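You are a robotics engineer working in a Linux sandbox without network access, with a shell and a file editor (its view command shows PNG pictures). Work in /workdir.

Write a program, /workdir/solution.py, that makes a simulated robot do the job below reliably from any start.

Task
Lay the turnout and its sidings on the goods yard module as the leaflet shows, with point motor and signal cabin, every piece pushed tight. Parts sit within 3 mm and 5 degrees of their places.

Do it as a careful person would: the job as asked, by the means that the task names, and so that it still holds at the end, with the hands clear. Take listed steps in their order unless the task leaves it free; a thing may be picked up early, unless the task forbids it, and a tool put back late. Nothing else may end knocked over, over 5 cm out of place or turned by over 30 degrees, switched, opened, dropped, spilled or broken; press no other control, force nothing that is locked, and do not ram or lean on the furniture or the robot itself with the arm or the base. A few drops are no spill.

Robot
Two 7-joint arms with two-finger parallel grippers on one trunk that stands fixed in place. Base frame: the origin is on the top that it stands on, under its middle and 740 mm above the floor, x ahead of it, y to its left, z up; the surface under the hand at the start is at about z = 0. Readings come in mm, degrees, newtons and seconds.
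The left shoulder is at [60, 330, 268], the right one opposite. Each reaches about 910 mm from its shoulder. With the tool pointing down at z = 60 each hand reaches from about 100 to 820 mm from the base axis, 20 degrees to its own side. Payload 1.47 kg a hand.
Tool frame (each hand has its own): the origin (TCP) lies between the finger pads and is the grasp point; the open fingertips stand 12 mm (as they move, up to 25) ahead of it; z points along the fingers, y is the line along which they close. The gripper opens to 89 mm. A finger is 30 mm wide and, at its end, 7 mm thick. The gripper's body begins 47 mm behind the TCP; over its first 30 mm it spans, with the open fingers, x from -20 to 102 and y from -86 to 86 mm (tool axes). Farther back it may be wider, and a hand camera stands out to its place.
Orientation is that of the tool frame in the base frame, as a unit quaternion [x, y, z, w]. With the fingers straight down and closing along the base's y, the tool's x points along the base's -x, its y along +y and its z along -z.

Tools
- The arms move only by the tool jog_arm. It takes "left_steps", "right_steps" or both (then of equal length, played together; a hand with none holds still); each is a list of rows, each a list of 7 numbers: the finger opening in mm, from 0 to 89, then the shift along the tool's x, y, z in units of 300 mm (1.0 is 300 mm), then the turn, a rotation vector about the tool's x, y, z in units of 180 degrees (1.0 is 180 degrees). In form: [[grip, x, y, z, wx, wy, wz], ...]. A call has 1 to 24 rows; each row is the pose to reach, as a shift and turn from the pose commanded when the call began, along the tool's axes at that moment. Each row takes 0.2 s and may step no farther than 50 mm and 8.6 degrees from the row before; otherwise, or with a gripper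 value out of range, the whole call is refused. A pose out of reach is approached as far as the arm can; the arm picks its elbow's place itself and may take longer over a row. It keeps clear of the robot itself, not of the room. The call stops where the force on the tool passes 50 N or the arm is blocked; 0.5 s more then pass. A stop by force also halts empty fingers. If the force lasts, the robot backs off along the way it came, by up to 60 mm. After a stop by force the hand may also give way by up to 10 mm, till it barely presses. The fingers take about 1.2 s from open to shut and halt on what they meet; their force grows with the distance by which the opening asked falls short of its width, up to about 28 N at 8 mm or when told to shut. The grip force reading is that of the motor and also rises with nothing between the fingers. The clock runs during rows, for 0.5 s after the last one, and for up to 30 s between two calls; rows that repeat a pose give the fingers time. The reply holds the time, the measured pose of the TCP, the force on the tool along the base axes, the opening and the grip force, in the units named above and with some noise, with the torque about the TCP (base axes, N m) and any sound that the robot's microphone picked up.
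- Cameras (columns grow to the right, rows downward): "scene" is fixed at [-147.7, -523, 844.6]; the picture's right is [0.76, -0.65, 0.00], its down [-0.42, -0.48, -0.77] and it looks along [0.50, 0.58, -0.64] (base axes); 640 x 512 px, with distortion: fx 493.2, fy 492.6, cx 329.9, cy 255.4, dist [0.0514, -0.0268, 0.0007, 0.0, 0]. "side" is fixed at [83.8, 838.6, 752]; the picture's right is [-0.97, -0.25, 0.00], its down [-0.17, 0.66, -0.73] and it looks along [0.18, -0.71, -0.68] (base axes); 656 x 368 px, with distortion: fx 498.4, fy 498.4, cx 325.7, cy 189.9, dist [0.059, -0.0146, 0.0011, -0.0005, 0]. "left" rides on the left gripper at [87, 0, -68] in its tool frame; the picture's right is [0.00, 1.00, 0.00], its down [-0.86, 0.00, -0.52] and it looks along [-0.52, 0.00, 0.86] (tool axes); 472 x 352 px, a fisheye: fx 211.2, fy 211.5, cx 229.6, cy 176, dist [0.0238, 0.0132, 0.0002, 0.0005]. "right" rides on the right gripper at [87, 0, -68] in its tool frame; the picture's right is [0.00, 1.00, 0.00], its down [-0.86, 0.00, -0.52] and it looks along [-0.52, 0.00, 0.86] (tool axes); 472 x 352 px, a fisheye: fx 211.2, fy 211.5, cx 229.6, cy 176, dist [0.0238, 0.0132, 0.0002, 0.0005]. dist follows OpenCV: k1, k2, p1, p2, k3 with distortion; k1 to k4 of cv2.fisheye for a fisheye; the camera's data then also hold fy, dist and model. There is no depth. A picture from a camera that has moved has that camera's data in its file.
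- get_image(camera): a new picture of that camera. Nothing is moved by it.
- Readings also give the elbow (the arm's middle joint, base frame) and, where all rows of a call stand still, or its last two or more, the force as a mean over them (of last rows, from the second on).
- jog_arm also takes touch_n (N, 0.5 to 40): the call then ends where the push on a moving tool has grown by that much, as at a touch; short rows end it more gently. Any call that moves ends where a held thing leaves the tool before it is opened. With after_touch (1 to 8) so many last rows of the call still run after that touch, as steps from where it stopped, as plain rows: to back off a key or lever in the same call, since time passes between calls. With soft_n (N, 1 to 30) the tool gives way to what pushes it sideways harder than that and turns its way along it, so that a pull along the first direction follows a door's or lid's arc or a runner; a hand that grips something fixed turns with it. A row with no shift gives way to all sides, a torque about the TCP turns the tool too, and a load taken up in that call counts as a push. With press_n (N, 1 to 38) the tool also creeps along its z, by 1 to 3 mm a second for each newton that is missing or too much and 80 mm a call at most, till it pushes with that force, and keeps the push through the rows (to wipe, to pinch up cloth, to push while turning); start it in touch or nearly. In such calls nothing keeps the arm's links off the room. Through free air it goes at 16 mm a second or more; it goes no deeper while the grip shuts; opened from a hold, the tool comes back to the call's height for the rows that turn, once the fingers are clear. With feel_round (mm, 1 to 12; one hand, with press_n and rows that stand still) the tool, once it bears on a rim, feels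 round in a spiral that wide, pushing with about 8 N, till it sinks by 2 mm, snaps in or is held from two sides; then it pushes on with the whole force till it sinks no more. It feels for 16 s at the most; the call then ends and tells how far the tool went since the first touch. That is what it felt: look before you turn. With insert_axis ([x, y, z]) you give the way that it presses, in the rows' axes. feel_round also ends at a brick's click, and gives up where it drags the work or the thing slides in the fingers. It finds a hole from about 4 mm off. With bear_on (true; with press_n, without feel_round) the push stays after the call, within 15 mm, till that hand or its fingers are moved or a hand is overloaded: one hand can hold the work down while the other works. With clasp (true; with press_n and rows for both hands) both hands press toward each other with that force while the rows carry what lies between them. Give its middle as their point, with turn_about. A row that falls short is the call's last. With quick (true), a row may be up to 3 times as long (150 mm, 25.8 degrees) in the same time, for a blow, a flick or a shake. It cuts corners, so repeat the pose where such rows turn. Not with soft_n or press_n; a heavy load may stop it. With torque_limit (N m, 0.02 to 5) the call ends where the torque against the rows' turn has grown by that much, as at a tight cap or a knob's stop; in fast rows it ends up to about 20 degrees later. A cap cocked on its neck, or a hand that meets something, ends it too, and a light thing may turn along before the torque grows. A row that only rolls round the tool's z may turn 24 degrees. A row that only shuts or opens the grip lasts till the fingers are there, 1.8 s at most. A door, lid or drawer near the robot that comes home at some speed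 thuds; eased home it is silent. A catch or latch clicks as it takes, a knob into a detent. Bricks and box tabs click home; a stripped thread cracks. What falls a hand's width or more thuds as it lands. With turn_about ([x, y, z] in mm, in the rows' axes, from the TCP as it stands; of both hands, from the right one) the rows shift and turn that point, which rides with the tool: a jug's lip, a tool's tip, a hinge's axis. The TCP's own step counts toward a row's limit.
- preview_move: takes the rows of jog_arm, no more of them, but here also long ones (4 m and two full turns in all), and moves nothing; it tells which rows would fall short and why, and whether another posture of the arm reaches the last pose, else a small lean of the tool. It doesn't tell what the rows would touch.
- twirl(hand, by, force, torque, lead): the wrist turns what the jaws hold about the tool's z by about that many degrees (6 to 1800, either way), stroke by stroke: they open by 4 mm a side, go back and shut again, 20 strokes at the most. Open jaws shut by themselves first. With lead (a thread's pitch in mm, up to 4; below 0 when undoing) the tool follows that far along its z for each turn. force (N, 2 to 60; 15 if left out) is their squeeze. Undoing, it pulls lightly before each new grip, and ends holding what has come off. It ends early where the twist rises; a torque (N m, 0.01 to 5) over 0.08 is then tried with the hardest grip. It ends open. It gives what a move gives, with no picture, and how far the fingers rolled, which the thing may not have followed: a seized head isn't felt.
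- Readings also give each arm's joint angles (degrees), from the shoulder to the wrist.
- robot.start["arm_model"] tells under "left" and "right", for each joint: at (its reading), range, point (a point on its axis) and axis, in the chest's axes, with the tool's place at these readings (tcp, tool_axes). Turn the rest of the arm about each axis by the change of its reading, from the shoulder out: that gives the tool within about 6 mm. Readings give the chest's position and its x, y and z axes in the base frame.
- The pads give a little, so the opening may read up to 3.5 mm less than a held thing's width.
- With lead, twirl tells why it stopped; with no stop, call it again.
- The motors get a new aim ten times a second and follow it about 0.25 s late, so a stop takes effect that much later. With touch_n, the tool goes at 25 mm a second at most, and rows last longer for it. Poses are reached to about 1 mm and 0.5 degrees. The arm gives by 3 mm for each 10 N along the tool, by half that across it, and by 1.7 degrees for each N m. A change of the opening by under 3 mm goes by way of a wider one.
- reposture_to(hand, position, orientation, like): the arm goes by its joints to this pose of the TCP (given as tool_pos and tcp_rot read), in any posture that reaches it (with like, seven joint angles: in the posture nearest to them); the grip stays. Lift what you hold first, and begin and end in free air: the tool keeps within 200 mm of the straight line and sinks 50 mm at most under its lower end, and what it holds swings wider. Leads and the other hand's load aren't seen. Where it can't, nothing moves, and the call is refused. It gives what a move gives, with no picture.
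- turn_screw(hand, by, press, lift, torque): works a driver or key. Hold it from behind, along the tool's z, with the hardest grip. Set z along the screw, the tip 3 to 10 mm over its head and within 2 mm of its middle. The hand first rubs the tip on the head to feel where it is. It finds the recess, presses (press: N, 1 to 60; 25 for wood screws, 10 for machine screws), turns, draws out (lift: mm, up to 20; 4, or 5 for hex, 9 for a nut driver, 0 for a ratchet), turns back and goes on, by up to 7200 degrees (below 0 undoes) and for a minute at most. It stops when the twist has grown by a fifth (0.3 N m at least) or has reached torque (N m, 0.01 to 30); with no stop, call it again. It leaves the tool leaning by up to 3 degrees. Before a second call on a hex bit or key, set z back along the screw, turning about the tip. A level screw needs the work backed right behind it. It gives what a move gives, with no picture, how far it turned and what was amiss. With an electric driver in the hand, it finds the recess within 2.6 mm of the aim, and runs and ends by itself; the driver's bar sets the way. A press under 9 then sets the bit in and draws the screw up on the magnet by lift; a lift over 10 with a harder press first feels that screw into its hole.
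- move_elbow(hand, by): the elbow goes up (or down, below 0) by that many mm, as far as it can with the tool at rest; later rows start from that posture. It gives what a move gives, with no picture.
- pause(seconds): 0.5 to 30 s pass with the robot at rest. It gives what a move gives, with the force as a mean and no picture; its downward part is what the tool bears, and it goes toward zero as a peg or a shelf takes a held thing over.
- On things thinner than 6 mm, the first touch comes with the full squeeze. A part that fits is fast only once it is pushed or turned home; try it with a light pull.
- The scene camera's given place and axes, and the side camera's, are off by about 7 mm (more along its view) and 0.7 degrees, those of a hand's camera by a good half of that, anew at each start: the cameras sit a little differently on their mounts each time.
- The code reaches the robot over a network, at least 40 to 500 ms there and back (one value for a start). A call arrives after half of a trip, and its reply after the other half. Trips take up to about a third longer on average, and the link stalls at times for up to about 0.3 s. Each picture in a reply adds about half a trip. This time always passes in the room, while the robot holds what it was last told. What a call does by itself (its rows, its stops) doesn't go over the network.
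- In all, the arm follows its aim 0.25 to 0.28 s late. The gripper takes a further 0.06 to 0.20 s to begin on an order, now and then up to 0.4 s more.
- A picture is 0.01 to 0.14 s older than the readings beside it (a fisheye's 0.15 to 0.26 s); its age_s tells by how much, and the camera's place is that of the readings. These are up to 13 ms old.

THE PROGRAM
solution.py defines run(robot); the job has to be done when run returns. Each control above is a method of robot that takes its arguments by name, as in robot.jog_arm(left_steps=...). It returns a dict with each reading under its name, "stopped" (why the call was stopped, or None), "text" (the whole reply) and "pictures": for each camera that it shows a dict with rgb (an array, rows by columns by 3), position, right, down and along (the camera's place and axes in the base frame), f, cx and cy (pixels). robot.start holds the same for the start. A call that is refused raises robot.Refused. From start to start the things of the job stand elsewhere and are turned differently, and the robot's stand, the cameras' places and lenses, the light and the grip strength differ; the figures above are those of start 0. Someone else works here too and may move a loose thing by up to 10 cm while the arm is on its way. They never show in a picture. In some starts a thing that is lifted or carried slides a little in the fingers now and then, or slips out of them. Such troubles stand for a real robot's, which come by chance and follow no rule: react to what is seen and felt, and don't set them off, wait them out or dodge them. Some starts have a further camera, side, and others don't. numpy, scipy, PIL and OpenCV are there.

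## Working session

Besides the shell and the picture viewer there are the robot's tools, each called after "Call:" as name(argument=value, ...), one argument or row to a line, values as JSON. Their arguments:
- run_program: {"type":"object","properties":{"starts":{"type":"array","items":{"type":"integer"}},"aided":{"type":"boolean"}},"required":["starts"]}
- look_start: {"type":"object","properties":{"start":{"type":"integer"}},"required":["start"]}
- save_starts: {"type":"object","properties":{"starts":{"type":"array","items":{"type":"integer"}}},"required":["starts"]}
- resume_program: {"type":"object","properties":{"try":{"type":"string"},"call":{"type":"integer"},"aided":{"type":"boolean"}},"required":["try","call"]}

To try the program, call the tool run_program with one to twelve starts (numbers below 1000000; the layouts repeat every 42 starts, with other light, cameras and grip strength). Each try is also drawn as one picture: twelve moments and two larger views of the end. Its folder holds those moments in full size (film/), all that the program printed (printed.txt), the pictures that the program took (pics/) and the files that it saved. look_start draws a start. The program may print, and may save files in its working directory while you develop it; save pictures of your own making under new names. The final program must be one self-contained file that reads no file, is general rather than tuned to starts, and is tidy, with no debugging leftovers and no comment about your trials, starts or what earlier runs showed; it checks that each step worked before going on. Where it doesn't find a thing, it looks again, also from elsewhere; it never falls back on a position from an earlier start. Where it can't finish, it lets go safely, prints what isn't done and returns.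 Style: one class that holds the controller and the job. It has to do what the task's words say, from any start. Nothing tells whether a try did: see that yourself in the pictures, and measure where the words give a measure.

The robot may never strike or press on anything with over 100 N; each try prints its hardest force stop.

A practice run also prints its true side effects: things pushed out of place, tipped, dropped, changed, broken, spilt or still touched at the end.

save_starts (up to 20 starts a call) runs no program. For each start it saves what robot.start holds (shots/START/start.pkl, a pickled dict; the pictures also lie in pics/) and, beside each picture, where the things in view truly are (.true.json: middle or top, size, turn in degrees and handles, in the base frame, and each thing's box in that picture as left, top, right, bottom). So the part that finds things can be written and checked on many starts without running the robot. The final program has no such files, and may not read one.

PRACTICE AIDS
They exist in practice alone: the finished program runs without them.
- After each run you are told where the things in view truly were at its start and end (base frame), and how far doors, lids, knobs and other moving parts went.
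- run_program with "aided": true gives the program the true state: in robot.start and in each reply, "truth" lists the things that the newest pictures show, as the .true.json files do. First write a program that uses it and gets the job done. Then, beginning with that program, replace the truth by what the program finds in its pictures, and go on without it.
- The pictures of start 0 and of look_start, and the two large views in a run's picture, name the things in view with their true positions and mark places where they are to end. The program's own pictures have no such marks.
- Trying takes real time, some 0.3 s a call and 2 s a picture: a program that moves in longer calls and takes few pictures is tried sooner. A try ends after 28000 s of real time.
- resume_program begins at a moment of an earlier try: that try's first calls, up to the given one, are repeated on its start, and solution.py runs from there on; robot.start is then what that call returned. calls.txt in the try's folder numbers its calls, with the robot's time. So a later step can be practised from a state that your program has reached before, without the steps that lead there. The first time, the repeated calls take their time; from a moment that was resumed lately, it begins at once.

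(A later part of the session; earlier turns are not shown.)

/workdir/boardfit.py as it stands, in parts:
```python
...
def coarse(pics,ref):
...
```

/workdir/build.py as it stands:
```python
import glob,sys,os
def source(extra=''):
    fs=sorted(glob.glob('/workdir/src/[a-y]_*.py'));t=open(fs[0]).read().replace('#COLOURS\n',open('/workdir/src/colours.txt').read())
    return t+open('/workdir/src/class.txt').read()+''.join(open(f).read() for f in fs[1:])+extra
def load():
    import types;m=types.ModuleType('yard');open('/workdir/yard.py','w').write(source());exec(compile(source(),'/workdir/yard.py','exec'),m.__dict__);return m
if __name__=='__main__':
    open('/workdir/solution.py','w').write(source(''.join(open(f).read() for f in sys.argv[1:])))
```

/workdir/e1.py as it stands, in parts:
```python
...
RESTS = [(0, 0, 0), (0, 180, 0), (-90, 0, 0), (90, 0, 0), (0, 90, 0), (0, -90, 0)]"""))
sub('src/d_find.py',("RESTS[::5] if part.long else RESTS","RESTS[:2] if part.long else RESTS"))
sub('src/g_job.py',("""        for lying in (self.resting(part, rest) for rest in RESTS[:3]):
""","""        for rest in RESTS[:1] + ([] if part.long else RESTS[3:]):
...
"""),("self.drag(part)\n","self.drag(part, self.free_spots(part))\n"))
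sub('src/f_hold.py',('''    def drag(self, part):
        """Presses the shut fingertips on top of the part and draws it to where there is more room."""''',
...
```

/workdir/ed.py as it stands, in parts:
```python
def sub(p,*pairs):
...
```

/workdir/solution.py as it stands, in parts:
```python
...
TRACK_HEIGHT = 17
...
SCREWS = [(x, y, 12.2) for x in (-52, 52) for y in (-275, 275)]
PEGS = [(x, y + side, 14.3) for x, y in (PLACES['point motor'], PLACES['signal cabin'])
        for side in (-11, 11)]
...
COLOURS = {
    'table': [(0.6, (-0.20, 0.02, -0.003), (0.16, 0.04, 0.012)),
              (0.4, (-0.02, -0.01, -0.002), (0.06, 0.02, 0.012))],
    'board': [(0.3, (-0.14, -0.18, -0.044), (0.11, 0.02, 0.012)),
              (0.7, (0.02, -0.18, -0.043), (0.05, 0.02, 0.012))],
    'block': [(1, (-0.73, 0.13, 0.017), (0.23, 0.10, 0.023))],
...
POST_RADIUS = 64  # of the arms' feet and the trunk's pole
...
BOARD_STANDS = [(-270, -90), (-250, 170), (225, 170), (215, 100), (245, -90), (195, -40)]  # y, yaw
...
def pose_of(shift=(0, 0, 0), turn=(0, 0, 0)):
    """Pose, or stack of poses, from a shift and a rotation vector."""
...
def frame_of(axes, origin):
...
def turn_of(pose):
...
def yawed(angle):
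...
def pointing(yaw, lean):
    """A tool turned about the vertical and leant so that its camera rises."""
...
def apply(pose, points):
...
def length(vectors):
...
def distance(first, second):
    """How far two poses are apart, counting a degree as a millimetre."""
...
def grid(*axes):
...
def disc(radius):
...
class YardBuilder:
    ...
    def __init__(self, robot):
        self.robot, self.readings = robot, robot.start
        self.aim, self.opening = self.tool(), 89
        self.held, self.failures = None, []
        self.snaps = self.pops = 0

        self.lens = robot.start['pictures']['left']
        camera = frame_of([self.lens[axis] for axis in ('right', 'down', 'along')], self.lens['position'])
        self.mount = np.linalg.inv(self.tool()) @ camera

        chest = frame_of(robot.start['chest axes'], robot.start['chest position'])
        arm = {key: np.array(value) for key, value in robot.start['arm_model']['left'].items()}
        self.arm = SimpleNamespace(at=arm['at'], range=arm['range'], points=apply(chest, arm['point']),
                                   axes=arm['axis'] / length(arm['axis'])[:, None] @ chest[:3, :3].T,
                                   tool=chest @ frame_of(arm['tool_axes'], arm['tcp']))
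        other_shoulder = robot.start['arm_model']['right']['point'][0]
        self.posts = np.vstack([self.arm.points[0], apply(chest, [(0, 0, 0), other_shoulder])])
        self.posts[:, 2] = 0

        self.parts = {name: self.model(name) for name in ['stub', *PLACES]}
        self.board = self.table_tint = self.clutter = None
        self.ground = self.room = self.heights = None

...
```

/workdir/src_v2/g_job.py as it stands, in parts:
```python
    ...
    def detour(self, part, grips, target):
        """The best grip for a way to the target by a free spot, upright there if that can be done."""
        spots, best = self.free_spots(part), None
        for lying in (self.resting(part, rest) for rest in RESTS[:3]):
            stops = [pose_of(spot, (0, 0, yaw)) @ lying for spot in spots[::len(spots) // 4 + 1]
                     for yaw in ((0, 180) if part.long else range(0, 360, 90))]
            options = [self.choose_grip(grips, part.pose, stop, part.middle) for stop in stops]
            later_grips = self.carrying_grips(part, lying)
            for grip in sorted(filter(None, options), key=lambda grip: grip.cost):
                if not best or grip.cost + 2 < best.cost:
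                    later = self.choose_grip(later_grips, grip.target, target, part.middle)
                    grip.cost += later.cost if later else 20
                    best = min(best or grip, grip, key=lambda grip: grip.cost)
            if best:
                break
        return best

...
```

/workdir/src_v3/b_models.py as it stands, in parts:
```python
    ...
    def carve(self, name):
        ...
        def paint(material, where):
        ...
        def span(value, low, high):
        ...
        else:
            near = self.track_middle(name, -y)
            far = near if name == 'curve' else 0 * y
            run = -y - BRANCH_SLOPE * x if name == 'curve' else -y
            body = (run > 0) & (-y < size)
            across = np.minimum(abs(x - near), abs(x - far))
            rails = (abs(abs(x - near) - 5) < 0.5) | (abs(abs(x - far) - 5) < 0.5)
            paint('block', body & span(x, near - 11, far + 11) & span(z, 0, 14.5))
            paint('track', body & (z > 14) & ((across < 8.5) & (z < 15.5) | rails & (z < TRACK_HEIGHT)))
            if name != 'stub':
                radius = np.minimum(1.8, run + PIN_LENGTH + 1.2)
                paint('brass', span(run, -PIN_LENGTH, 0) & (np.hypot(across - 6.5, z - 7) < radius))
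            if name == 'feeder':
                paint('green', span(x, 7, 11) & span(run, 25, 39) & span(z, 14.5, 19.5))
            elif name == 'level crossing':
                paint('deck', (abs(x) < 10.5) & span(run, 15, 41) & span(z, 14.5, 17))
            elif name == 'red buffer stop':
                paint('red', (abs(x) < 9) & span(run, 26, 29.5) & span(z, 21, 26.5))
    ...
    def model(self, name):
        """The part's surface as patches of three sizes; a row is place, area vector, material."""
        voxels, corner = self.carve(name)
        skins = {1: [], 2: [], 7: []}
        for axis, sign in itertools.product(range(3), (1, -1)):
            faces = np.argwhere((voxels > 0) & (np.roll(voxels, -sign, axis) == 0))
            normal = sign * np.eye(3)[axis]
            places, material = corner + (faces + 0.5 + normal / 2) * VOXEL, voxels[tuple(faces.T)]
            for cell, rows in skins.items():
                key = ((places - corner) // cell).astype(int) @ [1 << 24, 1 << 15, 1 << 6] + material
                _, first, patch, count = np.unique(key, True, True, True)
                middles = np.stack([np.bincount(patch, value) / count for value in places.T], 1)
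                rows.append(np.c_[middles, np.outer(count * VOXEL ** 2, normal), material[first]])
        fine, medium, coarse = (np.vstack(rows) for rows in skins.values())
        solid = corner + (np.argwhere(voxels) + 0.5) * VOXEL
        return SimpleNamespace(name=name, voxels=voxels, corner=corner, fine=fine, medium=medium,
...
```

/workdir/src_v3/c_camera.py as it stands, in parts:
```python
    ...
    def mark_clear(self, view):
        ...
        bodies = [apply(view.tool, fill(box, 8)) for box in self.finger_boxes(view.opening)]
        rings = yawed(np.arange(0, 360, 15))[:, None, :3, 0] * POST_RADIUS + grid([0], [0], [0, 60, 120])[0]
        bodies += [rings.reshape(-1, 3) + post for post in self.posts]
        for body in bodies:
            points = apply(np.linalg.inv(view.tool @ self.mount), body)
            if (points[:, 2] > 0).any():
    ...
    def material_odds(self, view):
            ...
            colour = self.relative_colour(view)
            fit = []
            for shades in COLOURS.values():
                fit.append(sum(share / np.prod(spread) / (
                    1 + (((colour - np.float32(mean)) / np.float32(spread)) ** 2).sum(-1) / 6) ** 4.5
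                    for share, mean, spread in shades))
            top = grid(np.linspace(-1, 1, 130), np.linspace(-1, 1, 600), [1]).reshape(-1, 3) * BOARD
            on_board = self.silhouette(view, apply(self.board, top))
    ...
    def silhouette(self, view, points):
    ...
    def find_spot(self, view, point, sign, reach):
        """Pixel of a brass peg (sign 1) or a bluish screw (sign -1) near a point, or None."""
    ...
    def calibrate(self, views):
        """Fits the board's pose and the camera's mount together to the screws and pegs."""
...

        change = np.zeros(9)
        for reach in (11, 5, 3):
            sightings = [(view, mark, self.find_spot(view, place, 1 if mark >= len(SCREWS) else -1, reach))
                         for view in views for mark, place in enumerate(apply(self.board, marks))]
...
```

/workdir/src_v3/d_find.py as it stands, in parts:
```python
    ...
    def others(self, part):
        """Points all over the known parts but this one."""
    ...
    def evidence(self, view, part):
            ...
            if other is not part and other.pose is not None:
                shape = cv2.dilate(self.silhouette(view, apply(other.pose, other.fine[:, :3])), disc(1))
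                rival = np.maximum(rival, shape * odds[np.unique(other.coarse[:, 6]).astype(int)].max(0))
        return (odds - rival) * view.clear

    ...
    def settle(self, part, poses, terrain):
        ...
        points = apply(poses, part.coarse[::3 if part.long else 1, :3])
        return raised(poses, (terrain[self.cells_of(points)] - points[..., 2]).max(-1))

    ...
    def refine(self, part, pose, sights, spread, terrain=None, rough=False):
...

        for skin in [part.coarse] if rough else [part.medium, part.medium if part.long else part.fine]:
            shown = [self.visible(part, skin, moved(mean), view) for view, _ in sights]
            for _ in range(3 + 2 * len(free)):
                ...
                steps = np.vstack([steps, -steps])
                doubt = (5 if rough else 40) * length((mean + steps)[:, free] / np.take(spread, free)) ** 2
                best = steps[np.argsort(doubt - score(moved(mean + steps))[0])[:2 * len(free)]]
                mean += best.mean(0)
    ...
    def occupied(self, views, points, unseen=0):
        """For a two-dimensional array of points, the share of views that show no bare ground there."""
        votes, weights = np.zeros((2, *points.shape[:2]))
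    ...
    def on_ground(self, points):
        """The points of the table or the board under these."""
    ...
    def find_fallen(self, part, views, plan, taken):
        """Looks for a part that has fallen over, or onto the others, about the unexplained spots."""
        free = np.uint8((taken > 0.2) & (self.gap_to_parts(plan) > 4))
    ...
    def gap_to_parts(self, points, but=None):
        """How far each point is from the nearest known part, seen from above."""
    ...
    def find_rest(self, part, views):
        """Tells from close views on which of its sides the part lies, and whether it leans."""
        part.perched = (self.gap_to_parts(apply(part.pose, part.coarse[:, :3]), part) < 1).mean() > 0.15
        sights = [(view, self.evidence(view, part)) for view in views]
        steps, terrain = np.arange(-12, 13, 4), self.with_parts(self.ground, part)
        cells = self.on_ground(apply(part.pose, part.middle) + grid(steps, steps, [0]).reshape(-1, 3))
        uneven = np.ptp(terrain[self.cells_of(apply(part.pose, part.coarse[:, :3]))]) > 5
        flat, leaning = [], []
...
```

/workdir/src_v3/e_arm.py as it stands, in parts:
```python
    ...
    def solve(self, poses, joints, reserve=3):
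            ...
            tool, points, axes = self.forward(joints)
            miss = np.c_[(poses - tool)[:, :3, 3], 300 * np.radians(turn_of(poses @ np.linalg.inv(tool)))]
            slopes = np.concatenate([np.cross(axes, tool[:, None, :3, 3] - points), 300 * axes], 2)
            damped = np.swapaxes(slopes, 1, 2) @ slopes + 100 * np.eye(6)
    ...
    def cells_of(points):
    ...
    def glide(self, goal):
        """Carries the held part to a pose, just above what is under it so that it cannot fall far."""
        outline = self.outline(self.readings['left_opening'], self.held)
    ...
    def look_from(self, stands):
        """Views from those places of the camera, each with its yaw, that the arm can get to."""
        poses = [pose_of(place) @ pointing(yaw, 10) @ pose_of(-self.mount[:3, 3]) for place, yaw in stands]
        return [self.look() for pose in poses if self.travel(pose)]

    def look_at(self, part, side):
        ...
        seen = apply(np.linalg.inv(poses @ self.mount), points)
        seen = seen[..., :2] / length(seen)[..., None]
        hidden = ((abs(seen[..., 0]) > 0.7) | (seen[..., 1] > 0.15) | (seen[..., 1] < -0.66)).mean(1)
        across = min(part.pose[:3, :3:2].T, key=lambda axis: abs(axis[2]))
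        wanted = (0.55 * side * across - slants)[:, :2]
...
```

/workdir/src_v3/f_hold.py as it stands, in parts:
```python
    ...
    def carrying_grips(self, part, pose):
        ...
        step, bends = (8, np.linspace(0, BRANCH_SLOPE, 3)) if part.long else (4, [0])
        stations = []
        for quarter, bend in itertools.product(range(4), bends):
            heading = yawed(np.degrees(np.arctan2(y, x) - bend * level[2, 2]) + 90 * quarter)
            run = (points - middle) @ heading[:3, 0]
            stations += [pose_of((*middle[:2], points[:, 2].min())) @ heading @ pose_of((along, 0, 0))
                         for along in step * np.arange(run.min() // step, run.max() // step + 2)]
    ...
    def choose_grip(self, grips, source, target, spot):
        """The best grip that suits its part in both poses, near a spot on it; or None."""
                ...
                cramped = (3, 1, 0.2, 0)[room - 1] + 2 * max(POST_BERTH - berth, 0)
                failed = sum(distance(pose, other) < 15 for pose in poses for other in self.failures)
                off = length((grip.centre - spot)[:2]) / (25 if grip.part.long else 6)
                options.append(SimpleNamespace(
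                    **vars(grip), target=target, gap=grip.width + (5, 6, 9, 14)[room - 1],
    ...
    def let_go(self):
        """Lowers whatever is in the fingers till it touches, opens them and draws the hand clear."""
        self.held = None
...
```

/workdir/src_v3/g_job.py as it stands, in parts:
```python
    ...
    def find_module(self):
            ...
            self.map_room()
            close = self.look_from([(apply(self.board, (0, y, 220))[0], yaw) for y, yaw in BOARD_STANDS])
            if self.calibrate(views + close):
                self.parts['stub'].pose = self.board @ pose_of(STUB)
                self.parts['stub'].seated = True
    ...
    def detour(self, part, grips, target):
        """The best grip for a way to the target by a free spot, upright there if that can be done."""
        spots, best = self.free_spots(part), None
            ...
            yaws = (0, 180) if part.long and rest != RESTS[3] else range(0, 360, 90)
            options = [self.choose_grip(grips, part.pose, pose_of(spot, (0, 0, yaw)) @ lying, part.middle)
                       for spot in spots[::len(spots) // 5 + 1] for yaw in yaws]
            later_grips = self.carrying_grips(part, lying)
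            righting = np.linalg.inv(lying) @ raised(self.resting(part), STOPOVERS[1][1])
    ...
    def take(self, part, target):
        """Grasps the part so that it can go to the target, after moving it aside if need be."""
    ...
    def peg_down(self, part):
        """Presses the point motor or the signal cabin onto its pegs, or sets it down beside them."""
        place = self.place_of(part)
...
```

```bash
cd /workdir; python - <<'EOF'
from ed import *
sub('src/b_models.py',
("""            paint('track', body & (z > 14) & ((across < 8.5) & (z < 15.5) | rails & (z < TRACK_HEIGHT)))
""","""            paint('track', body & (across < 8.5) & span(z, 14, 15.5))
            paint('track', body & rails & span(z, 14, TRACK_HEIGHT))
"""),
("""                key = ((places - corner) // cell).astype(int) @ [1 << 24, 1 << 15, 1 << 6] + material
                _, first, patch, count = np.unique(key, True, True, True)
""","""                key = ((places - corner) // cell).astype(int) @ [1 << 24, 1 << 15, 1 << 6]
                _, first, patch, count = np.unique(key + material, return_index=True,
                                                   return_inverse=True, return_counts=True)
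"""))
sub('src/c_camera.py',
("""        rings = yawed(np.arange(0, 360, 15))[:, None, :3, 0] * POST_RADIUS + grid([0], [0], [0, 60, 120])[0]
        bodies += [rings.reshape(-1, 3) + post for post in self.posts]
""","""        rings = apply(yawed(np.arange(0, 360, 15)), [(POST_RADIUS, 0, z) for z in (0, 60, 120)])
        bodies += [rings.reshape(-1, 3) + post for post in self.posts]
"""),
("""            fit = []
            for shades in COLOURS.values():
                fit.append(sum(share / np.prod(spread) / (
                    1 + (((colour - np.float32(mean)) / np.float32(spread)) ** 2).sum(-1) / 6) ** 4.5
                    for share, mean, spread in shades))
""","""
            def density(share, mean, spread):
                miss = (((colour - np.float32(mean)) / np.float32(spread)) ** 2).sum(-1)
                return share / np.prod(spread) / (1 + miss / 6) ** 4.5

            fit = [sum(density(*shade) for shade in shades) for shades in COLOURS.values()]
"""),
("""        change = np.zeros(9)
""","""        change, signs = np.zeros(9), [-1] * len(SCREWS) + [1] * len(PEGS)
"""),
("self.find_spot(view, place, 1 if mark >= len(SCREWS) else -1, reach))","self.find_spot(view, place, signs[mark], reach))"))
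sub('src/d_find.py',
("""                shape = cv2.dilate(self.silhouette(view, apply(other.pose, other.fine[:, :3])), disc(1))
                rival = np.maximum(rival, shape * odds[np.unique(other.coarse[:, 6]).astype(int)].max(0))
""","""                shape = self.silhouette(view, apply(other.pose, other.fine[:, :3]))
                likeliest = odds[np.unique(other.coarse[:, 6]).astype(int)].max(0)
                rival = np.maximum(rival, cv2.dilate(shape, disc(1)) * likeliest)
"""),
("""        for skin in [part.coarse] if rough else [part.medium, part.medium if part.long else part.fine]:
""","""        finest = part.medium if part.long else part.fine
        for skin in [part.coarse] if rough else [part.medium, finest]:
"""),
("""                doubt = (5 if rough else 40) * length((mean + steps)[:, free] / np.take(spread, free)) ** 2
""","""                spreads_off = length((mean + steps)[:, free] / np.take(spread, free))
                doubt = (5 if rough else 40) * spreads_off ** 2
"""),
("For a two-dimensional array of points, the share of views that show no bare ground there.","For a two-dimensional array of points, the share of views that show a thing there."),
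("Looks for a part that has fallen over, or onto the others, about the unexplained spots.","Looks about the unexplained spots for a part that fell over, or onto the others."),
("""        part.perched = (self.gap_to_parts(apply(part.pose, part.coarse[:, :3]), part) < 1).mean() > 0.15
""","""        points, middle = apply(part.pose, part.coarse[:, :3]), apply(part.pose, part.middle)
        part.perched = (self.gap_to_parts(points, part) < 1).mean() > 0.15
"""),
("self.on_ground(apply(part.pose, part.middle) + grid","self.on_ground(middle + grid"),
("terrain[self.cells_of(apply(part.pose, part.coarse[:, :3]))]","terrain[self.cells_of(points)]"))
sub('src/e_arm.py',
("""            miss = np.c_[(poses - tool)[:, :3, 3], 300 * np.radians(turn_of(poses @ np.linalg.inv(tool)))]
""","""            turn = np.radians(turn_of(poses @ np.linalg.inv(tool)))
            miss = np.c_[(poses - tool)[:, :3, 3], 300 * turn]
"""),
("Carries the held part to a pose, just above what is under it so that it cannot fall far.","Carries the held part to a pose just above what is under it, so it cannot fall far."),
("""        poses = [pose_of(place) @ pointing(yaw, 10) @ pose_of(-self.mount[:3, 3]) for place, yaw in stands]
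""","""        to_tool = pose_of(-self.mount[:3, 3])
        poses = [pose_of(place) @ pointing(yaw, 10) @ to_tool for place, yaw in stands]
"""),
("""        seen = seen[..., :2] / length(seen)[..., None]
        hidden = ((abs(seen[..., 0]) > 0.7) | (seen[..., 1] > 0.15) | (seen[..., 1] < -0.66)).mean(1)
""","""        right, down, _ = np.moveaxis(seen, -1, 0) / length(seen)
        hidden = ((abs(right) > 0.7) | (down > 0.15) | (down < -0.66)).mean(1)
"""))
sub('src/f_hold.py',
("""        stations = []
        for quarter, bend""","""        stations, under = [], pose_of((*middle[:2], points[:, 2].min()))
        for quarter, bend"""),
("stations += [pose_of((*middle[:2], points[:, 2].min())) @ heading","stations += [under @ heading"),
("failed = sum(distance(pose, other) < 15 for pose in poses for other in self.failures)","failed = sum(distance(*pair) < 15 for pair in itertools.product(poses, self.failures))"),
("Lowers whatever is in the fingers till it touches, opens them and draws the hand clear.","Lowers what is in the fingers till it touches, opens them and draws the hand clear."))
sub('src/f_hold.py',("""                failed = sum(distance(*pair) < 15 for pair in itertools.product(poses, self.failures))
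""","""                failed = sum(distance(pose, other) < 15
                             for pose in poses for other in self.failures)
"""))
sub('src/g_job.py',
("""            close = self.look_from([(apply(self.board, (0, y, 220))[0], yaw) for y, yaw in BOARD_STANDS])
            if self.calibrate(views + close):
""","""            stands = [(apply(self.board, (0, y, 220))[0], yaw) for y, yaw in BOARD_STANDS]
            if self.calibrate(views + self.look_from(stands)):
"""),
("The best grip for a way to the target by a free spot, upright there if that can be done.","The best grip for a way to the target by a free spot, upright there if possible."),
("""            options = [self.choose_grip(grips, part.pose, pose_of(spot, (0, 0, yaw)) @ lying, part.middle)
                       for spot in spots[::len(spots) // 5 + 1] for yaw in yaws]
""","""            stops = [pose_of(spot, (0, 0, yaw)) @ lying
                     for spot in spots[::len(spots) // 5 + 1] for yaw in yaws]
            options = [self.choose_grip(grips, part.pose, stop, part.middle) for stop in stops]
"""),
("Presses the point motor or the signal cabin onto its pegs, or sets it down beside them.","Presses the motor or the cabin onto its pegs, or else sets it down beside them."))
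sub('src/class.txt',
("""        camera = frame_of([self.lens[axis] for axis in ('right', 'down', 'along')], self.lens['position'])
        self.mount = np.linalg.inv(self.tool()) @ camera
""","""        axes = [self.lens[axis] for axis in ('right', 'down', 'along')]
        self.mount = np.linalg.inv(self.tool()) @ frame_of(axes, self.lens['position'])
"""),
("""        self.arm = SimpleNamespace(at=arm['at'], range=arm['range'], points=apply(chest, arm['point']),
                                   axes=arm['axis'] / length(arm['axis'])[:, None] @ chest[:3, :3].T,
                                   tool=chest @ frame_of(arm['tool_axes'], arm['tcp']))
""","""        self.arm = SimpleNamespace(
            at=arm['at'], range=arm['range'], points=apply(chest, arm['point']),
            axes=arm['axis'] / length(arm['axis'])[:, None] @ chest[:3, :3].T,
            tool=chest @ frame_of(arm['tool_axes'], arm['tcp']))
"""))
EOF
python build.py tail.py;  awk 'length>100{print FNR": "$0}' solution.py
python - <<'EOF'
import re
t=open('/workdir/solution.py').read()
names=set(re.findall(r'^([A-Z_]+)\b',t,re.M))|set(re.findall(r'def (\w+)',t))
print([n for n in names if len(re.findall(r'\b'+n+r'\b',t))<2])
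EOF
export OMP_NUM_THREADS=1; timeout 500 python mock.py 3 12 17 19 > /tmp/a.txt & timeout 500 python mock.py 20 21 24 26 > /tmp/b.txt; wait; cat /tmp/a.txt /tmp/b.txt; python t19.py 032:18:11:red:346:17
```

```text
['__init__']
3 | 48s rows 182 cost 5.2
12 | 50s rows 193 cost 5.2
17 | 54s rows 172 cost 5.2
19 | 48s rows 209 cost 5.7
20 | 71s rows 176 cost 5.2 | aside poi 5.2
21 | 56s rows 177 cost 5.2
24 | 49s rows 177 cost 5.2
26 | 47s rows 187 cost 5.2
032:18:11:red:346:17 13 19s [362.  14.  31.] up[ 0.8  -0.21  0.56] clutter 21384 missing []
   flat ['0.4@362,-212'] odd ['0.2@360,7', '0.2@347,7', '0.1@351,27', '0.2@362,14', '0.2@365,12', '-0.1@371,26']
```

```bash
cd /workdir; python build.py dev.py
```

```text
(no output)
```

Call:
run_program(
  starts=[11,15,25,12,17,19],
)

```text
start 11: the program ran to its end; ended at 764 s after 392 calls; force stops 0; side effects: none; picture: runs/033_start11/film.png
truly, at the start (base frame, mm): feeder track section middle [226.0, 324.0, 10.0], turned 8.0 degrees; turnout section middle [321.0, 280.0, 9.0], turned 6.0 degrees; level crossing section middle [220.0, 141.0, 9.0], turned -25.0 degrees; red buffer stop middle [261.0, -9.0, 13.0], turned -21.0 degrees; curved track section middle [339.0, -10.0, 9.0], turned 9.0 degrees; concrete buffer stop middle [191.0, -62.0, 14.0], turned 22.0 degrees; point motor middle [172.0, 226.0, 9.0], turned -169.0 degrees; signal cabin middle [87.0, 102.0, 23.0], turned -156.0 degrees; goods yard leaflet middle [610.0, 79.0, 133.0], turned -93.0 degrees; oil bottle middle [437.0, 536.0, 36.0], turned -90.0 degrees; swab tube middle [437.0, 591.0, 43.0], turned -90.0 degrees; grey cleaning caddy middle [187.0, 615.0, 12.0], turned -90.0 degrees; rail cleaner bottle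 middle [437.0, 652.0, 48.0], turned -90.0 degrees; pier footing middle [365.0, -212.0, 11.0], turned -91.0 degrees; stone abutment middle [250.0, -214.0, 31.0], turned 94.0 degrees; pier footing middle [365.0, -274.0, 11.0], turned -91.0 degrees
truly, at the end (base frame, mm): feeder track section middle [456.0, 379.0, 22.0], turned 0.0 degrees; turnout section middle [442.0, 228.0, 21.0], turned 0.0 degrees; level crossing section middle [456.0, 81.0, 21.0], turned 0.0 degrees; red buffer stop middle [456.0, 30.0, 25.0], turned 0.0 degrees; curved track section middle [420.0, 39.0, 21.0], turned 0.0 degrees; concrete buffer stop middle [412.0, -54.0, 26.0], turned 0.0 degrees; point motor middle [483.0, 328.0, 21.0], turned -90.0 degrees; signal cabin middle [408.0, 373.0, 35.0], turned -90.0 degrees; oil bottle middle [437.0, 536.0, 36.0], turned -90.0 degrees; swab tube middle [437.0, 591.0, 43.0], turned -90.0 degrees; rail cleaner bottle middle [437.0, 652.0, 48.0], turned -90.0 degrees; grey cleaning caddy middle [187.0, 615.0, 12.0], turned -90.0 degrees; red polishing cloth middle [478.0, 821.0, 21.0]; goods yard leaflet middle [610.0, 79.0, 133.0], turned -93.0 degrees; track deck middle [242.0, -457.0, 8.0], turned -90.0 degrees; girder span middle [297.0, -393.0, 8.0], turned -92.0 degrees
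Looking again: the fingers did not close on the turnout as expected.
Looking again: the point motor slipped out of the fingers.
The goods yard is laid.

start 15: the program ran to its end; ended at 987 s after 472 calls; force stops 0; side effects: none; picture: runs/033_start15/film.png
truly, at the start (base frame, mm): feeder track section middle [135.0, 497.0, 10.0], turned 39.0 degrees; turnout section middle [321.0, 489.0, 9.0], turned 8.0 degrees; level crossing section middle [205.0, 342.0, 9.0], turned 8.0 degrees; red buffer stop middle [248.0, 190.0, 13.0], turned -17.0 degrees; curved track section middle [316.0, 228.0, 9.0], turned 0.0 degrees; concrete buffer stop middle [274.0, 108.0, 14.0], turned 9.0 degrees; point motor middle [147.0, 261.0, 9.0], turned -173.0 degrees; signal cabin middle [217.0, 443.0, 23.0], turned 47.0 degrees; pier footing middle [365.0, -12.0, 11.0], turned -91.0 degrees; pier footing middle [365.0, -74.0, 11.0], turned -91.0 degrees; grey cleaning caddy middle [187.0, 815.0, 12.0], turned -90.0 degrees; stone abutment middle [250.0, -14.0, 31.0], turned 94.0 degrees; girder span middle [297.0, -65.0, 8.0], turned -92.0 degrees; pier footing middle [365.0, -136.0, 11.0], turned -93.0 degrees; pier cap middle [365.0, -199.0, 9.0], turned -87.0 degrees; girder span middle [297.0, -193.0, 8.0], turned -92.0 degrees
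truly, at the end (base frame, mm): feeder track section middle [456.0, 579.0, 22.0], turned 0.0 degrees; turnout section middle [442.0, 428.0, 21.0], turned 0.0 degrees; level crossing section middle [455.0, 281.0, 21.0], turned 0.0 degrees; red buffer stop middle [455.0, 230.0, 25.0], turned 0.0 degrees; curved track section middle [420.0, 239.0, 21.0], turned 0.0 degrees; concrete buffer stop middle [411.0, 146.0, 26.0], turned 0.0 degrees; point motor middle [482.0, 528.0, 21.0], turned -90.0 degrees; signal cabin middle [408.0, 573.0, 35.0], turned -90.0 degrees; oil bottle middle [437.0, 736.0, 36.0], turned -90.0 degrees; swab tube middle [437.0, 791.0, 43.0], turned -90.0 degrees; rail cleaner bottle middle [437.0, 852.0, 48.0], turned -90.0 degrees; goods yard leaflet middle [649.0, 401.0, 133.0], turned -96.0 degrees; grey cleaning caddy middle [187.0, 815.0, 12.0], turned -90.0 degrees; red polishing cloth middle [477.0, 1021.0, 21.0]
Looking again: the signal cabin slipped out of the fingers.
Looking again: the signal cabin slipped out of the fingers.
Looking again: the fingers did not get down to the signal cabin.
The goods yard is laid.

start 25: the program ran to its end; ended at 682 s after 346 calls; force stops 0; side effects: none; picture: runs/033_start25/film.png
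truly, at the start (base frame, mm): feeder track section middle [244.0, 384.0, 10.0], turned 6.0 degrees; turnout section middle [320.0, 322.0, 9.0], turned 10.0 degrees; level crossing section middle [203.0, 205.0, 9.0], turned -17.0 degrees; red buffer stop middle [245.0, 108.0, 13.0], turned -15.0 degrees; curved track section middle [347.0, 71.0, 9.0], turned 20.0 degrees; concrete buffer stop middle [219.0, -12.0, 14.0], turned 13.0 degrees; point motor middle [209.0, 293.0, 9.0], turned -165.0 degrees; signal cabin middle [170.0, 407.0, 23.0], turned 168.0 degrees; goods yard leaflet middle [636.0, 144.0, 133.0], turned -90.0 degrees; oil bottle middle [437.0, 586.0, 36.0], turned -90.0 degrees; swab tube middle [437.0, 641.0, 43.0], turned -90.0 degrees; rail cleaner bottle middle [437.0, 702.0, 48.0], turned -90.0 degrees; pier footing middle [365.0, -162.0, 11.0], turned -91.0 degrees; stone abutment middle [250.0, -164.0, 31.0], turned 94.0 degrees; pier footing middle [365.0, -224.0, 11.0], turned -91.0 degrees; grey cleaning caddy middle [187.0, 665.0, 12.0], turned -90.0 degrees
truly, at the end (base frame, mm): feeder track section middle [456.0, 429.0, 22.0], turned 0.0 degrees; turnout section middle [442.0, 278.0, 21.0], turned 0.0 degrees; level crossing section middle [456.0, 131.0, 21.0], turned 0.0 degrees; red buffer stop middle [456.0, 80.0, 25.0], turned 0.0 degrees; curved track section middle [420.0, 89.0, 21.0], turned 0.0 degrees; concrete buffer stop middle [411.0, -4.0, 26.0], turned 0.0 degrees; point motor middle [483.0, 378.0, 21.0], turned -90.0 degrees; signal cabin middle [408.0, 423.0, 35.0], turned -90.0 degrees; oil bottle middle [437.0, 586.0, 36.0], turned -90.0 degrees; swab tube middle [437.0, 641.0, 43.0], turned -90.0 degrees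; rail cleaner bottle middle [437.0, 702.0, 48.0], turned -90.0 degrees; grey cleaning caddy middle [187.0, 665.0, 12.0], turned -90.0 degrees; red polishing cloth middle [478.0, 871.0, 21.0]; goods yard leaflet middle [636.0, 144.0, 133.0], turned -90.0 degrees; track deck middle [242.0, -407.0, 8.0], turned -90.0 degrees
The goods yard is laid.

start 12: the program ran to its end; ended at 700 s after 357 calls; force stops 0; side effects: none; picture: runs/033_start12/film.png
truly, at the start (base frame, mm): feeder track section middle [217.0, 415.0, 10.0], turned 11.0 degrees; turnout section middle [308.0, 313.0, 9.0], turned 1.0 degrees; level crossing section middle [248.0, 196.0, 9.0], turned 10.0 degrees; red buffer stop middle [274.0, 117.0, 13.0], turned -6.0 degrees; curved track section middle [312.0, -26.0, 9.0], turned -9.0 degrees; concrete buffer stop middle [193.0, -27.0, 14.0], turned -33.0 degrees; point motor middle [190.0, 47.0, 9.0], turned 63.0 degrees; signal cabin middle [178.0, 251.0, 23.0], turned 173.0 degrees; swab tube middle [437.0, 591.0, 43.0], turned -90.0 degrees; oil bottle middle [437.0, 536.0, 36.0], turned -90.0 degrees; rail cleaner bottle middle [437.0, 652.0, 48.0], turned -90.0 degrees; goods yard leaflet middle [659.0, 184.0, 133.0], turned -89.0 degrees; grey cleaning caddy middle [187.0, 615.0, 12.0], turned -90.0 degrees; pier footing middle [365.0, -213.0, 11.0], turned -91.0 degrees; stone abutment middle [250.0, -214.0, 31.0], turned 94.0 degrees; pier footing middle [365.0, -274.0, 11.0], turned -91.0 degrees
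truly, at the end (base frame, mm): feeder track section middle [456.0, 379.0, 22.0], turned 0.0 degrees; turnout section middle [442.0, 228.0, 21.0], turned 0.0 degrees; level crossing section middle [456.0, 81.0, 21.0], turned 0.0 degrees; red buffer stop middle [455.0, 30.0, 25.0], turned 0.0 degrees; curved track section middle [420.0, 39.0, 21.0], turned 0.0 degrees; concrete buffer stop middle [411.0, -54.0, 26.0], turned 0.0 degrees; point motor middle [483.0, 328.0, 21.0], turned -90.0 degrees; signal cabin middle [408.0, 373.0, 35.0], turned -90.0 degrees; goods yard leaflet middle [659.0, 184.0, 133.0], turned -89.0 degrees; oil bottle middle [437.0, 536.0, 36.0], turned -90.0 degrees; swab tube middle [437.0, 591.0, 43.0], turned -90.0 degrees; rail cleaner bottle middle [437.0, 652.0, 48.0], turned -90.0 degrees; grey cleaning caddy middle [187.0, 615.0, 12.0], turned -90.0 degrees; track deck middle [242.0, -457.0, 8.0], turned -90.0 degrees; girder span middle [297.0, -394.0, 8.0], turned -93.0 degrees
Looking again: the fingers did not close on the level crossing as expected.
The goods yard is laid.

start 17: the program ran to its end; ended at 680 s after 351 calls; force stops 0; side effects: none; picture: runs/033_start17/film.png
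truly, at the start (base frame, mm): feeder track section middle [234.0, 683.0, 10.0], turned 27.0 degrees; turnout section middle [325.0, 575.0, 9.0], turned -6.0 degrees; level crossing section middle [237.0, 439.0, 9.0], turned -12.0 degrees; red buffer stop middle [207.0, 342.0, 13.0], turned 5.0 degrees; curved track section middle [329.0, 320.0, 9.0], turned 24.0 degrees; concrete buffer stop middle [237.0, 228.0, 14.0], turned 36.0 degrees; point motor middle [129.0, 494.0, 9.0], turned -50.0 degrees; signal cabin middle [121.0, 640.0, 23.0], turned 69.0 degrees; pier footing middle [365.0, 26.0, 11.0], turned -91.0 degrees; pier footing middle [365.0, 88.0, 11.0], turned -91.0 degrees; stone abutment middle [250.0, 86.0, 31.0], turned 94.0 degrees; pier footing middle [365.0, -36.0, 11.0], turned -93.0 degrees; girder span middle [297.0, 35.0, 8.0], turned -92.0 degrees; pier cap middle [365.0, -99.0, 9.0], turned -87.0 degrees; girder span middle [297.0, -93.0, 8.0], turned -92.0 degrees; track deck middle [242.0, -157.0, 8.0], turned -90.0 degrees
truly, at the end (base frame, mm): feeder track section middle [456.0, 679.0, 22.0], turned 0.0 degrees; turnout section middle [442.0, 528.0, 21.0], turned 0.0 degrees; level crossing section middle [456.0, 381.0, 21.0], turned 0.0 degrees; red buffer stop middle [456.0, 330.0, 25.0], turned 0.0 degrees; curved track section middle [420.0, 339.0, 21.0], turned 0.0 degrees; concrete buffer stop middle [412.0, 246.0, 26.0], turned 0.0 degrees; point motor middle [482.0, 628.0, 21.0], turned -90.0 degrees; signal cabin middle [408.0, 673.0, 35.0], turned -90.0 degrees; oil bottle middle [437.0, 836.0, 36.0], turned -90.0 degrees; swab tube middle [437.0, 891.0, 43.0], turned -90.0 degrees; rail cleaner bottle middle [437.0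, 952.0, 48.0], turned -90.0 degrees; goods yard leaflet middle [675.0, 529.0, 133.0], turned -88.0 degrees; grey cleaning caddy middle [187.0, 915.0, 12.0], turned -90.0 degrees; red polishing cloth middle [477.0, 1121.0, 21.0]
Looking again: the fingers did not close on the level crossing as expected.
The goods yard is laid.

start 19: the program ran to its end; ended at 698 s after 387 calls; force stops 0; side effects: none; picture: runs/033_start19/film.png
truly, at the start (base frame, mm): feeder track section middle [137.0, 597.0, 10.0], turned -3.0 degrees; turnout section middle [327.0, 592.0, 9.0], turned 4.0 degrees; level crossing section middle [265.0, 446.0, 9.0], turned 3.0 degrees; red buffer stop middle [295.0, 353.0, 13.0], turned -24.0 degrees; curved track section middle [358.0, 337.0, 9.0], turned 0.0 degrees; concrete buffer stop middle [191.0, 236.0, 14.0], turned -25.0 degrees; point motor middle [187.0, 306.0, 9.0], turned 39.0 degrees; signal cabin middle [195.0, 530.0, 23.0], turned 95.0 degrees; pier footing middle [365.0, 26.0, 11.0], turned -91.0 degrees; pier footing middle [365.0, -37.0, 11.0], turned -93.0 degrees; pier footing middle [365.0, 87.0, 11.0], turned -91.0 degrees; pier cap middle [365.0, -99.0, 9.0], turned -87.0 degrees; girder span middle [297.0, 35.0, 8.0], turned -92.0 degrees; viaduct leaflet middle [684.0, -157.0, 133.0], turned -90.0 degrees; girder span middle [297.0, -94.0, 8.0], turned -93.0 degrees; stone abutment middle [250.0, 86.0, 31.0], turned 94.0 degrees
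truly, at the end (base frame, mm): feeder track section middle [456.0, 679.0, 22.0], turned 0.0 degrees; turnout section middle [442.0, 528.0, 21.0], turned 0.0 degrees; level crossing section middle [456.0, 381.0, 21.0], turned 0.0 degrees; red buffer stop middle [456.0, 330.0, 25.0], turned 0.0 degrees; curved track section middle [420.0, 339.0, 21.0], turned 0.0 degrees; concrete buffer stop middle [411.0, 246.0, 26.0], turned 0.0 degrees; point motor middle [483.0, 628.0, 21.0], turned -90.0 degrees; signal cabin middle [408.0, 673.0, 35.0], turned -90.0 degrees; oil bottle middle [437.0, 836.0, 36.0], turned -90.0 degrees; swab tube middle [437.0, 891.0, 43.0], turned -90.0 degrees; rail cleaner bottle middle [437.0, 952.0, 48.0], turned -90.0 degrees; goods yard leaflet middle [627.0, 474.0, 133.0], turned -93.0 degrees; grey cleaning caddy middle [187.0, 915.0, 12.0], turned -90.0 degrees; red polishing cloth middle [478.0, 1120.0, 21.0]
Looking again: the level crossing is not where it was.
Looking again: the concrete buffer stop slipped out of the fingers.
The goods yard is laid.
```

```bash
cd /workdir; ./sm.sh 033; for s in 11 12 17; do echo "--- $s"; grep -B12 "TROUBLE the fingers did not close" runs/033_start$s/log.txt | sed -E 's/\[ *-?[0-9]+( +-?[0-9]+){6}\]//; s/ +/ /g' | cut -c1-210; grep -A1 "TROUBLE the fingers did not close" runs/033_start$s/log.txt | tail -1 | cut -c1-200; grep FOUND runs/033_start$s/log.txt | cut -c1-220; done; echo "--- 15";  grep -B7 "TROUBLE the fingers did not get" runs/033_start15/log.txt | sed -E 's/ +/ /g' | cut -c1-260
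```

```text
11: |fee s |tur T(fingers did not close on the) |tur r s |lev s |red s |cur x s |con s |poi T(point motor slipped out of t) |poi r GLIDEFAIL REF s |sig s |ins OFFSETS [0.1 0.4 0.4] [0.2 0.1 0.5] [0.3 0.1 0.3] [0. 0.1 0.1] cpu 220 541
12: |fee s |tur s |lev T(fingers did not close on the) |lev r s |red s |cur s |con s |poi s |sig s |ins OFFSETS [0.7 0. 0.2] [0.4 0.7 0.1] [0.2 0.1 0.2] [0. 0.1 0.2] cpu 143 463
15: |fee s |tur s |lev s |red s |cur s |con s |poi r s |sig T(signal cabin slipped out of ) |sig R[-0.93, -0.03, 0.37]F T(signal cabin slipped out of ) |sig R[-0.0, 1.0, 0.06]F T(fingers did not get down to ) |sig R[-0.0, 1.0, 0.05]F r s |ins OFFSETS [0.5 0.2 0.3] [0.1 0.3 0.1] [0.1 0. 0. ] [0.2 0.2 0.2] cpu 338 586
17: |fee s |tur s |lev T(fingers did not close on the) |lev r s |red s |cur x s |con s |poi s |sig s |ins OFFSETS [0.3 0.2 0.4] [0.2 0.1 0.2] [0.7 0. 0.2] [0.2 0. 0.2] cpu 143 461
19: |fee s |tur s |lev T(level crossing is not where ) |lev r s |red s |cur s |con T(concrete buffer stop slipped) |con r s |poi s |sig s |ins OFFSETS [0.6 0.1 0.5] [0.7 0.6 0.4] [0.5 0.3 0.5] [0.3 0.1 0. ] cpu 158 521
25: |fee s |tur s |lev s |red s |cur s |con s |poi r x s |sig r s |ins OFFSETS [0.5 0.3 0.4] [0.2 0.3 0.3] [0.6 0.2 0.3] [0.4 0. 0.4] cpu 245 452
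--- 11
 rep 132 [305.2, 256.5, 129.1] 0.0 F [-0.9, -0.8, -0.7] o 31.3 
 rep 137 [355.5, 313.1, 162.6] 1.0 F [-0.8, -0.1, 0.5] o 31.3 
 fit tur [18, 19] q2.33 s36217 d [0.1 0.4 0. ] [0. 0. 0.]
 fit tur [18, 19] q1.06 s16113 d [-1.6 -4.1 0. ] [0. 0. 7.]
GRASP tur(321.8 279.9 5.8) yaw -89 lean 0 w33.9 o47.9 cost2.8 [ -5.4 -137.9 9. ] to [455.9 318.1]
 jog 150 [355.0, 312.4, 162.4] [-0.3 -0.4 0.1] F [-0.3, -0.1, -0.6] o 48.2 
 rep 153 [331.8, 268.0, 87.0] 2.0 F [1.3, -0.4, 0.1] o 48.2 
 fit tur [20] q2.29 s23979 d [0.4 1. 0. ] [ 0. 0. -0.]
 fit tur [18, 19, 20] q2.31 s60103 d [-0.1 -0.2 0. ] [ 0. 0. -0.]
 jog 157 [331.9, 268.7, 68.0] [-0.2 -0.2 0.8] F [0.2, 0.1, 0.3] o 48.2 
 jog 161 {'touch_n': 4} [331.8, 268.2, 27.4] [-0.3 -0.7 0.2] F [-0.2, 0.5, -0.9] o 48.2 
 jog 162 [332.7, 269.1, 27.3] [0.6 0.2 0.1] F [0.0, -0.4, -0.7] o 23.9 
TROUBLE the fingers did not close on the turnout as expected
   jog 164  [332.7, 269.1, 27.3] [0.6 0.2 0.1] [ 10  -9   3 167   1  21 103] F [-0.1, 0.1, 0.1] o 29.0 
FOUND board [440.  167.6] 0.04 fee(225.8 325.4 8.3) tur(321.7 279.5 5.8) lev(219.8 140.9 -25.5) red(261.7 -8.8 -19.6) cur(338.7 -9.2 9.2) con(191.7 -62.1 20.1) poi(172.1 226.2 -78.8) sig(87.7 102.6 -66.7)
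FOUND board [440.  167.6] 0.04 tur(250.1 292.3 22.3) lev(220.2 140.8 -26.0) red(261.1 -8.7 -19.8) cur(338.6 -10.1 8.9) con(191.6 -62.0 21.6) poi(171.8 226.0 -78.5) sig(87.2 102.0 -66.7)
FOUND board [440.  167.6] 0.04 poi(294.1 235.3 -91.6) sig(87.4 102.4 -66.3)
--- 12
 rep 222 [228.0, 150.8, 95.1] 0.0 F [0.4, 0.3, -0.1] o 31.9 
 rep 226 [367.3, 239.2, 70.5] 1.0 F [-1.0, 0.5, 0.3] o 31.9 
 fit lev [23, 24] q2.26 s10709 d [0.2 0. 0. ] [ 0. 0. -0.1]
 fit lev [23, 24] q1.84 s8747 d [-0.3 -0.3 0. ] [ 0. 0. -0.2]
GRASP lev(248.4 195.7 10.0) yaw 100 lean -15 w22.0 o36.0 cost1.7 [ -0. -27.6 12.6] to [456. 79.9]
 jog 235 [366.9, 239.0, 70.5] [ 0.1 -0.4 -0.6] F [0.4, 0.7, -0.8] o 36.0 
 rep 238 [249.8, 189.9, 90.3] 0.0 F [0.4, 0.5, 0.4] o 36.0 
 fit lev [25] q2.07 s4827 d [-0.3 1.2 0. ] [0. 0. 0.5]
 fit lev [23, 24, 25] q2.20 s15436 d [ 0.2 -1.1 0. ] [ 0. 0. -0.6]
 jog 242 [249.9, 189.7, 70.5] [ 0.6 -0.4 -0.3] F [0.1, -1.3, -0.9] o 36.0 
 jog 245 {'touch_n': 4} [249.0, 189.6, 29.8] [-0.3 -0.5 -1. ] F [0.2, -0.5, 0.4] o 36.0 
 jog 247 [248.9, 189.9, 29.6] [-0.4 -0.2 -1.2] F [0.2, 0.1, 0.5] o 12.0 
TROUBLE the fingers did not close on the level crossing as expected
   jog 250  [248.9, 189.9, 29.6] [-0.4 -0.2 -1.2] [ 40 -10   2 166 -15  37 -25] F [0.0, -0.9, -0.3] o 16.9 
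FOUND board [440.  167.4] 0.01 fee(217.2 415.8 11.1) tur(308.0 312.9 0.6) lev(248.1 195.7 10.1) red(274.3 117.1 -5.0) cur(311.7 -26.4 -8.6) con(193.3 -27.4 -34.3) poi(189.5 46.3 154.6) sig(177.6 250.3 -96.2)
FOUND board [440.  167.4] 0.01 lev(322.5 201.8 -27.1) red(274.3 117.0 -5.8) cur(311.8 -25.9 -8.5) con(193.6 -27.2 -33.1) poi(189.6 46.5 152.6) sig(177.3 250.3 -97.0)
--- 17
 rep 213 [226.9, 520.5, 82.2] 1.0 F [0.6, -0.3, -0.6] o 32.3 
 rep 218 [323.4, 347.2, 87.0] 1.0 F [-0.4, 0.8, -0.3] o 32.3 
 fit lev [23, 24] q2.44 s11572 d [0.1 0.2 0. ] [0. 0. 0.6]
 fit lev [23, 24] q2.01 s9418 d [-0.1 -0.2 0. ] [0. 0. 0.]
GRASP lev(237.4 438.7 -11.9) yaw -102 lean -15 w22.0 o36.0 cost1.7 [ 0. -28.1 12.6] to [455.9 380. ]
 jog 226 [323.0, 347.1, 86.5] [-0.1 0.1 -0.3] F [0.9, 0.6, 0.2] o 35.9 
 rep 228 [236.8, 438.1, 91.0] 1.0 F [-1.4, 0.3, 0.0] o 35.9 
 fit lev [25] q2.49 s5172 d [ 0.1 -0.5 0. ] [ 0. 0. -0.3]
 fit lev [23, 24, 25] q2.47 s16712 d [-0. 0.3 0. ] [0. 0. 0.1]
 jog 232 [236.6, 438.8, 71.1] [-0.6 1. 0.3] F [0.1, -0.4, -1.1] o 35.9 
 jog 235 {'touch_n': 4} [237.9, 436.8, 30.9] [ 0.7 -1. 0.1] F [0.1, -0.6, -0.4] o 35.9 
 jog 236 [237.8, 436.8, 30.9] [ 0.6 -1. 0.1] F [0.2, 0.0, 0.5] o 12.1 
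TROUBLE the fingers did not close on the level crossing as expected
   jog 239  [237.8, 436.8, 30.9] [ 0.6 -1.   0.1] [-36 -16  -3 171  14  38  28] F [0.3, 0.5, -0.7] o 17.2 
FOUND board [439.9 467.5] 0.01 fee(234.6 683.5 27.0) tur(325.2 574.9 -6.2) lev(237.3 438.6 -12.5) red(207.1 341.5 4.5) cur(327.6 321.9 23.9) con(237.0 228.6 35.6) poi(129.4 493.6 40.1) sig(121.6 640.2 157.4)
FOUND board [439.9 467.5] 0.01 lev(316.7 496.1 -20.0) red(207.3 341.9 5.3) cur(327.9 320.6 24.3) con(237.0 228.4 35.5) poi(129.5 493.8 39.7) sig(122.0 640.4 157.7)
--- 15
 jog 768 [473.0, 533.5, 140.2] [-0.7 0.2 0.5] [-28 5 2 127 0 48 34] F [0.4, 0.6, -0.6] o 34.0 
 rep 771 [428.1, 595.6, 137.2] 0.0 [ 1 19 -8 131 -73 76 148] F [0.5, 0.1, -0.9] o 34.0 
 jog 771 [428.4, 595.6, 113.2] [0.2 0.3 0.5] [ 1 22 -8 130 -74 74 151] F [-1.1, -0.7, 0.2] o 34.0 
 fit sig [72] q1.97 s3342 d [ 0.4 -0. 0.2] [-0. 0.2 0. ]
 fit sig [70, 71, 72] q1.90 s13461 d [-0.2 0. -0.1] [ 0. -0. -0.]
 jog 774 [428.6, 594.4, 92.4] [-0. 0.2 -0.3] [ 1 26 -8 129 -74 74 153] F [0.6, 0.3, -0.6] o 34.0 
 jog 778 {'touch_n': 4} [429.2, 592.3, 56.3] [0.1 0.3 3.5] [ 1 32 -8 127 -74 72 157] F [-1.0, -0.3, 1.3] o 34.0 ["stopped in row 14 lies on the row's line, as far along as the tool got"]
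TROUBLE the fingers did not get down to the signal cabin
```

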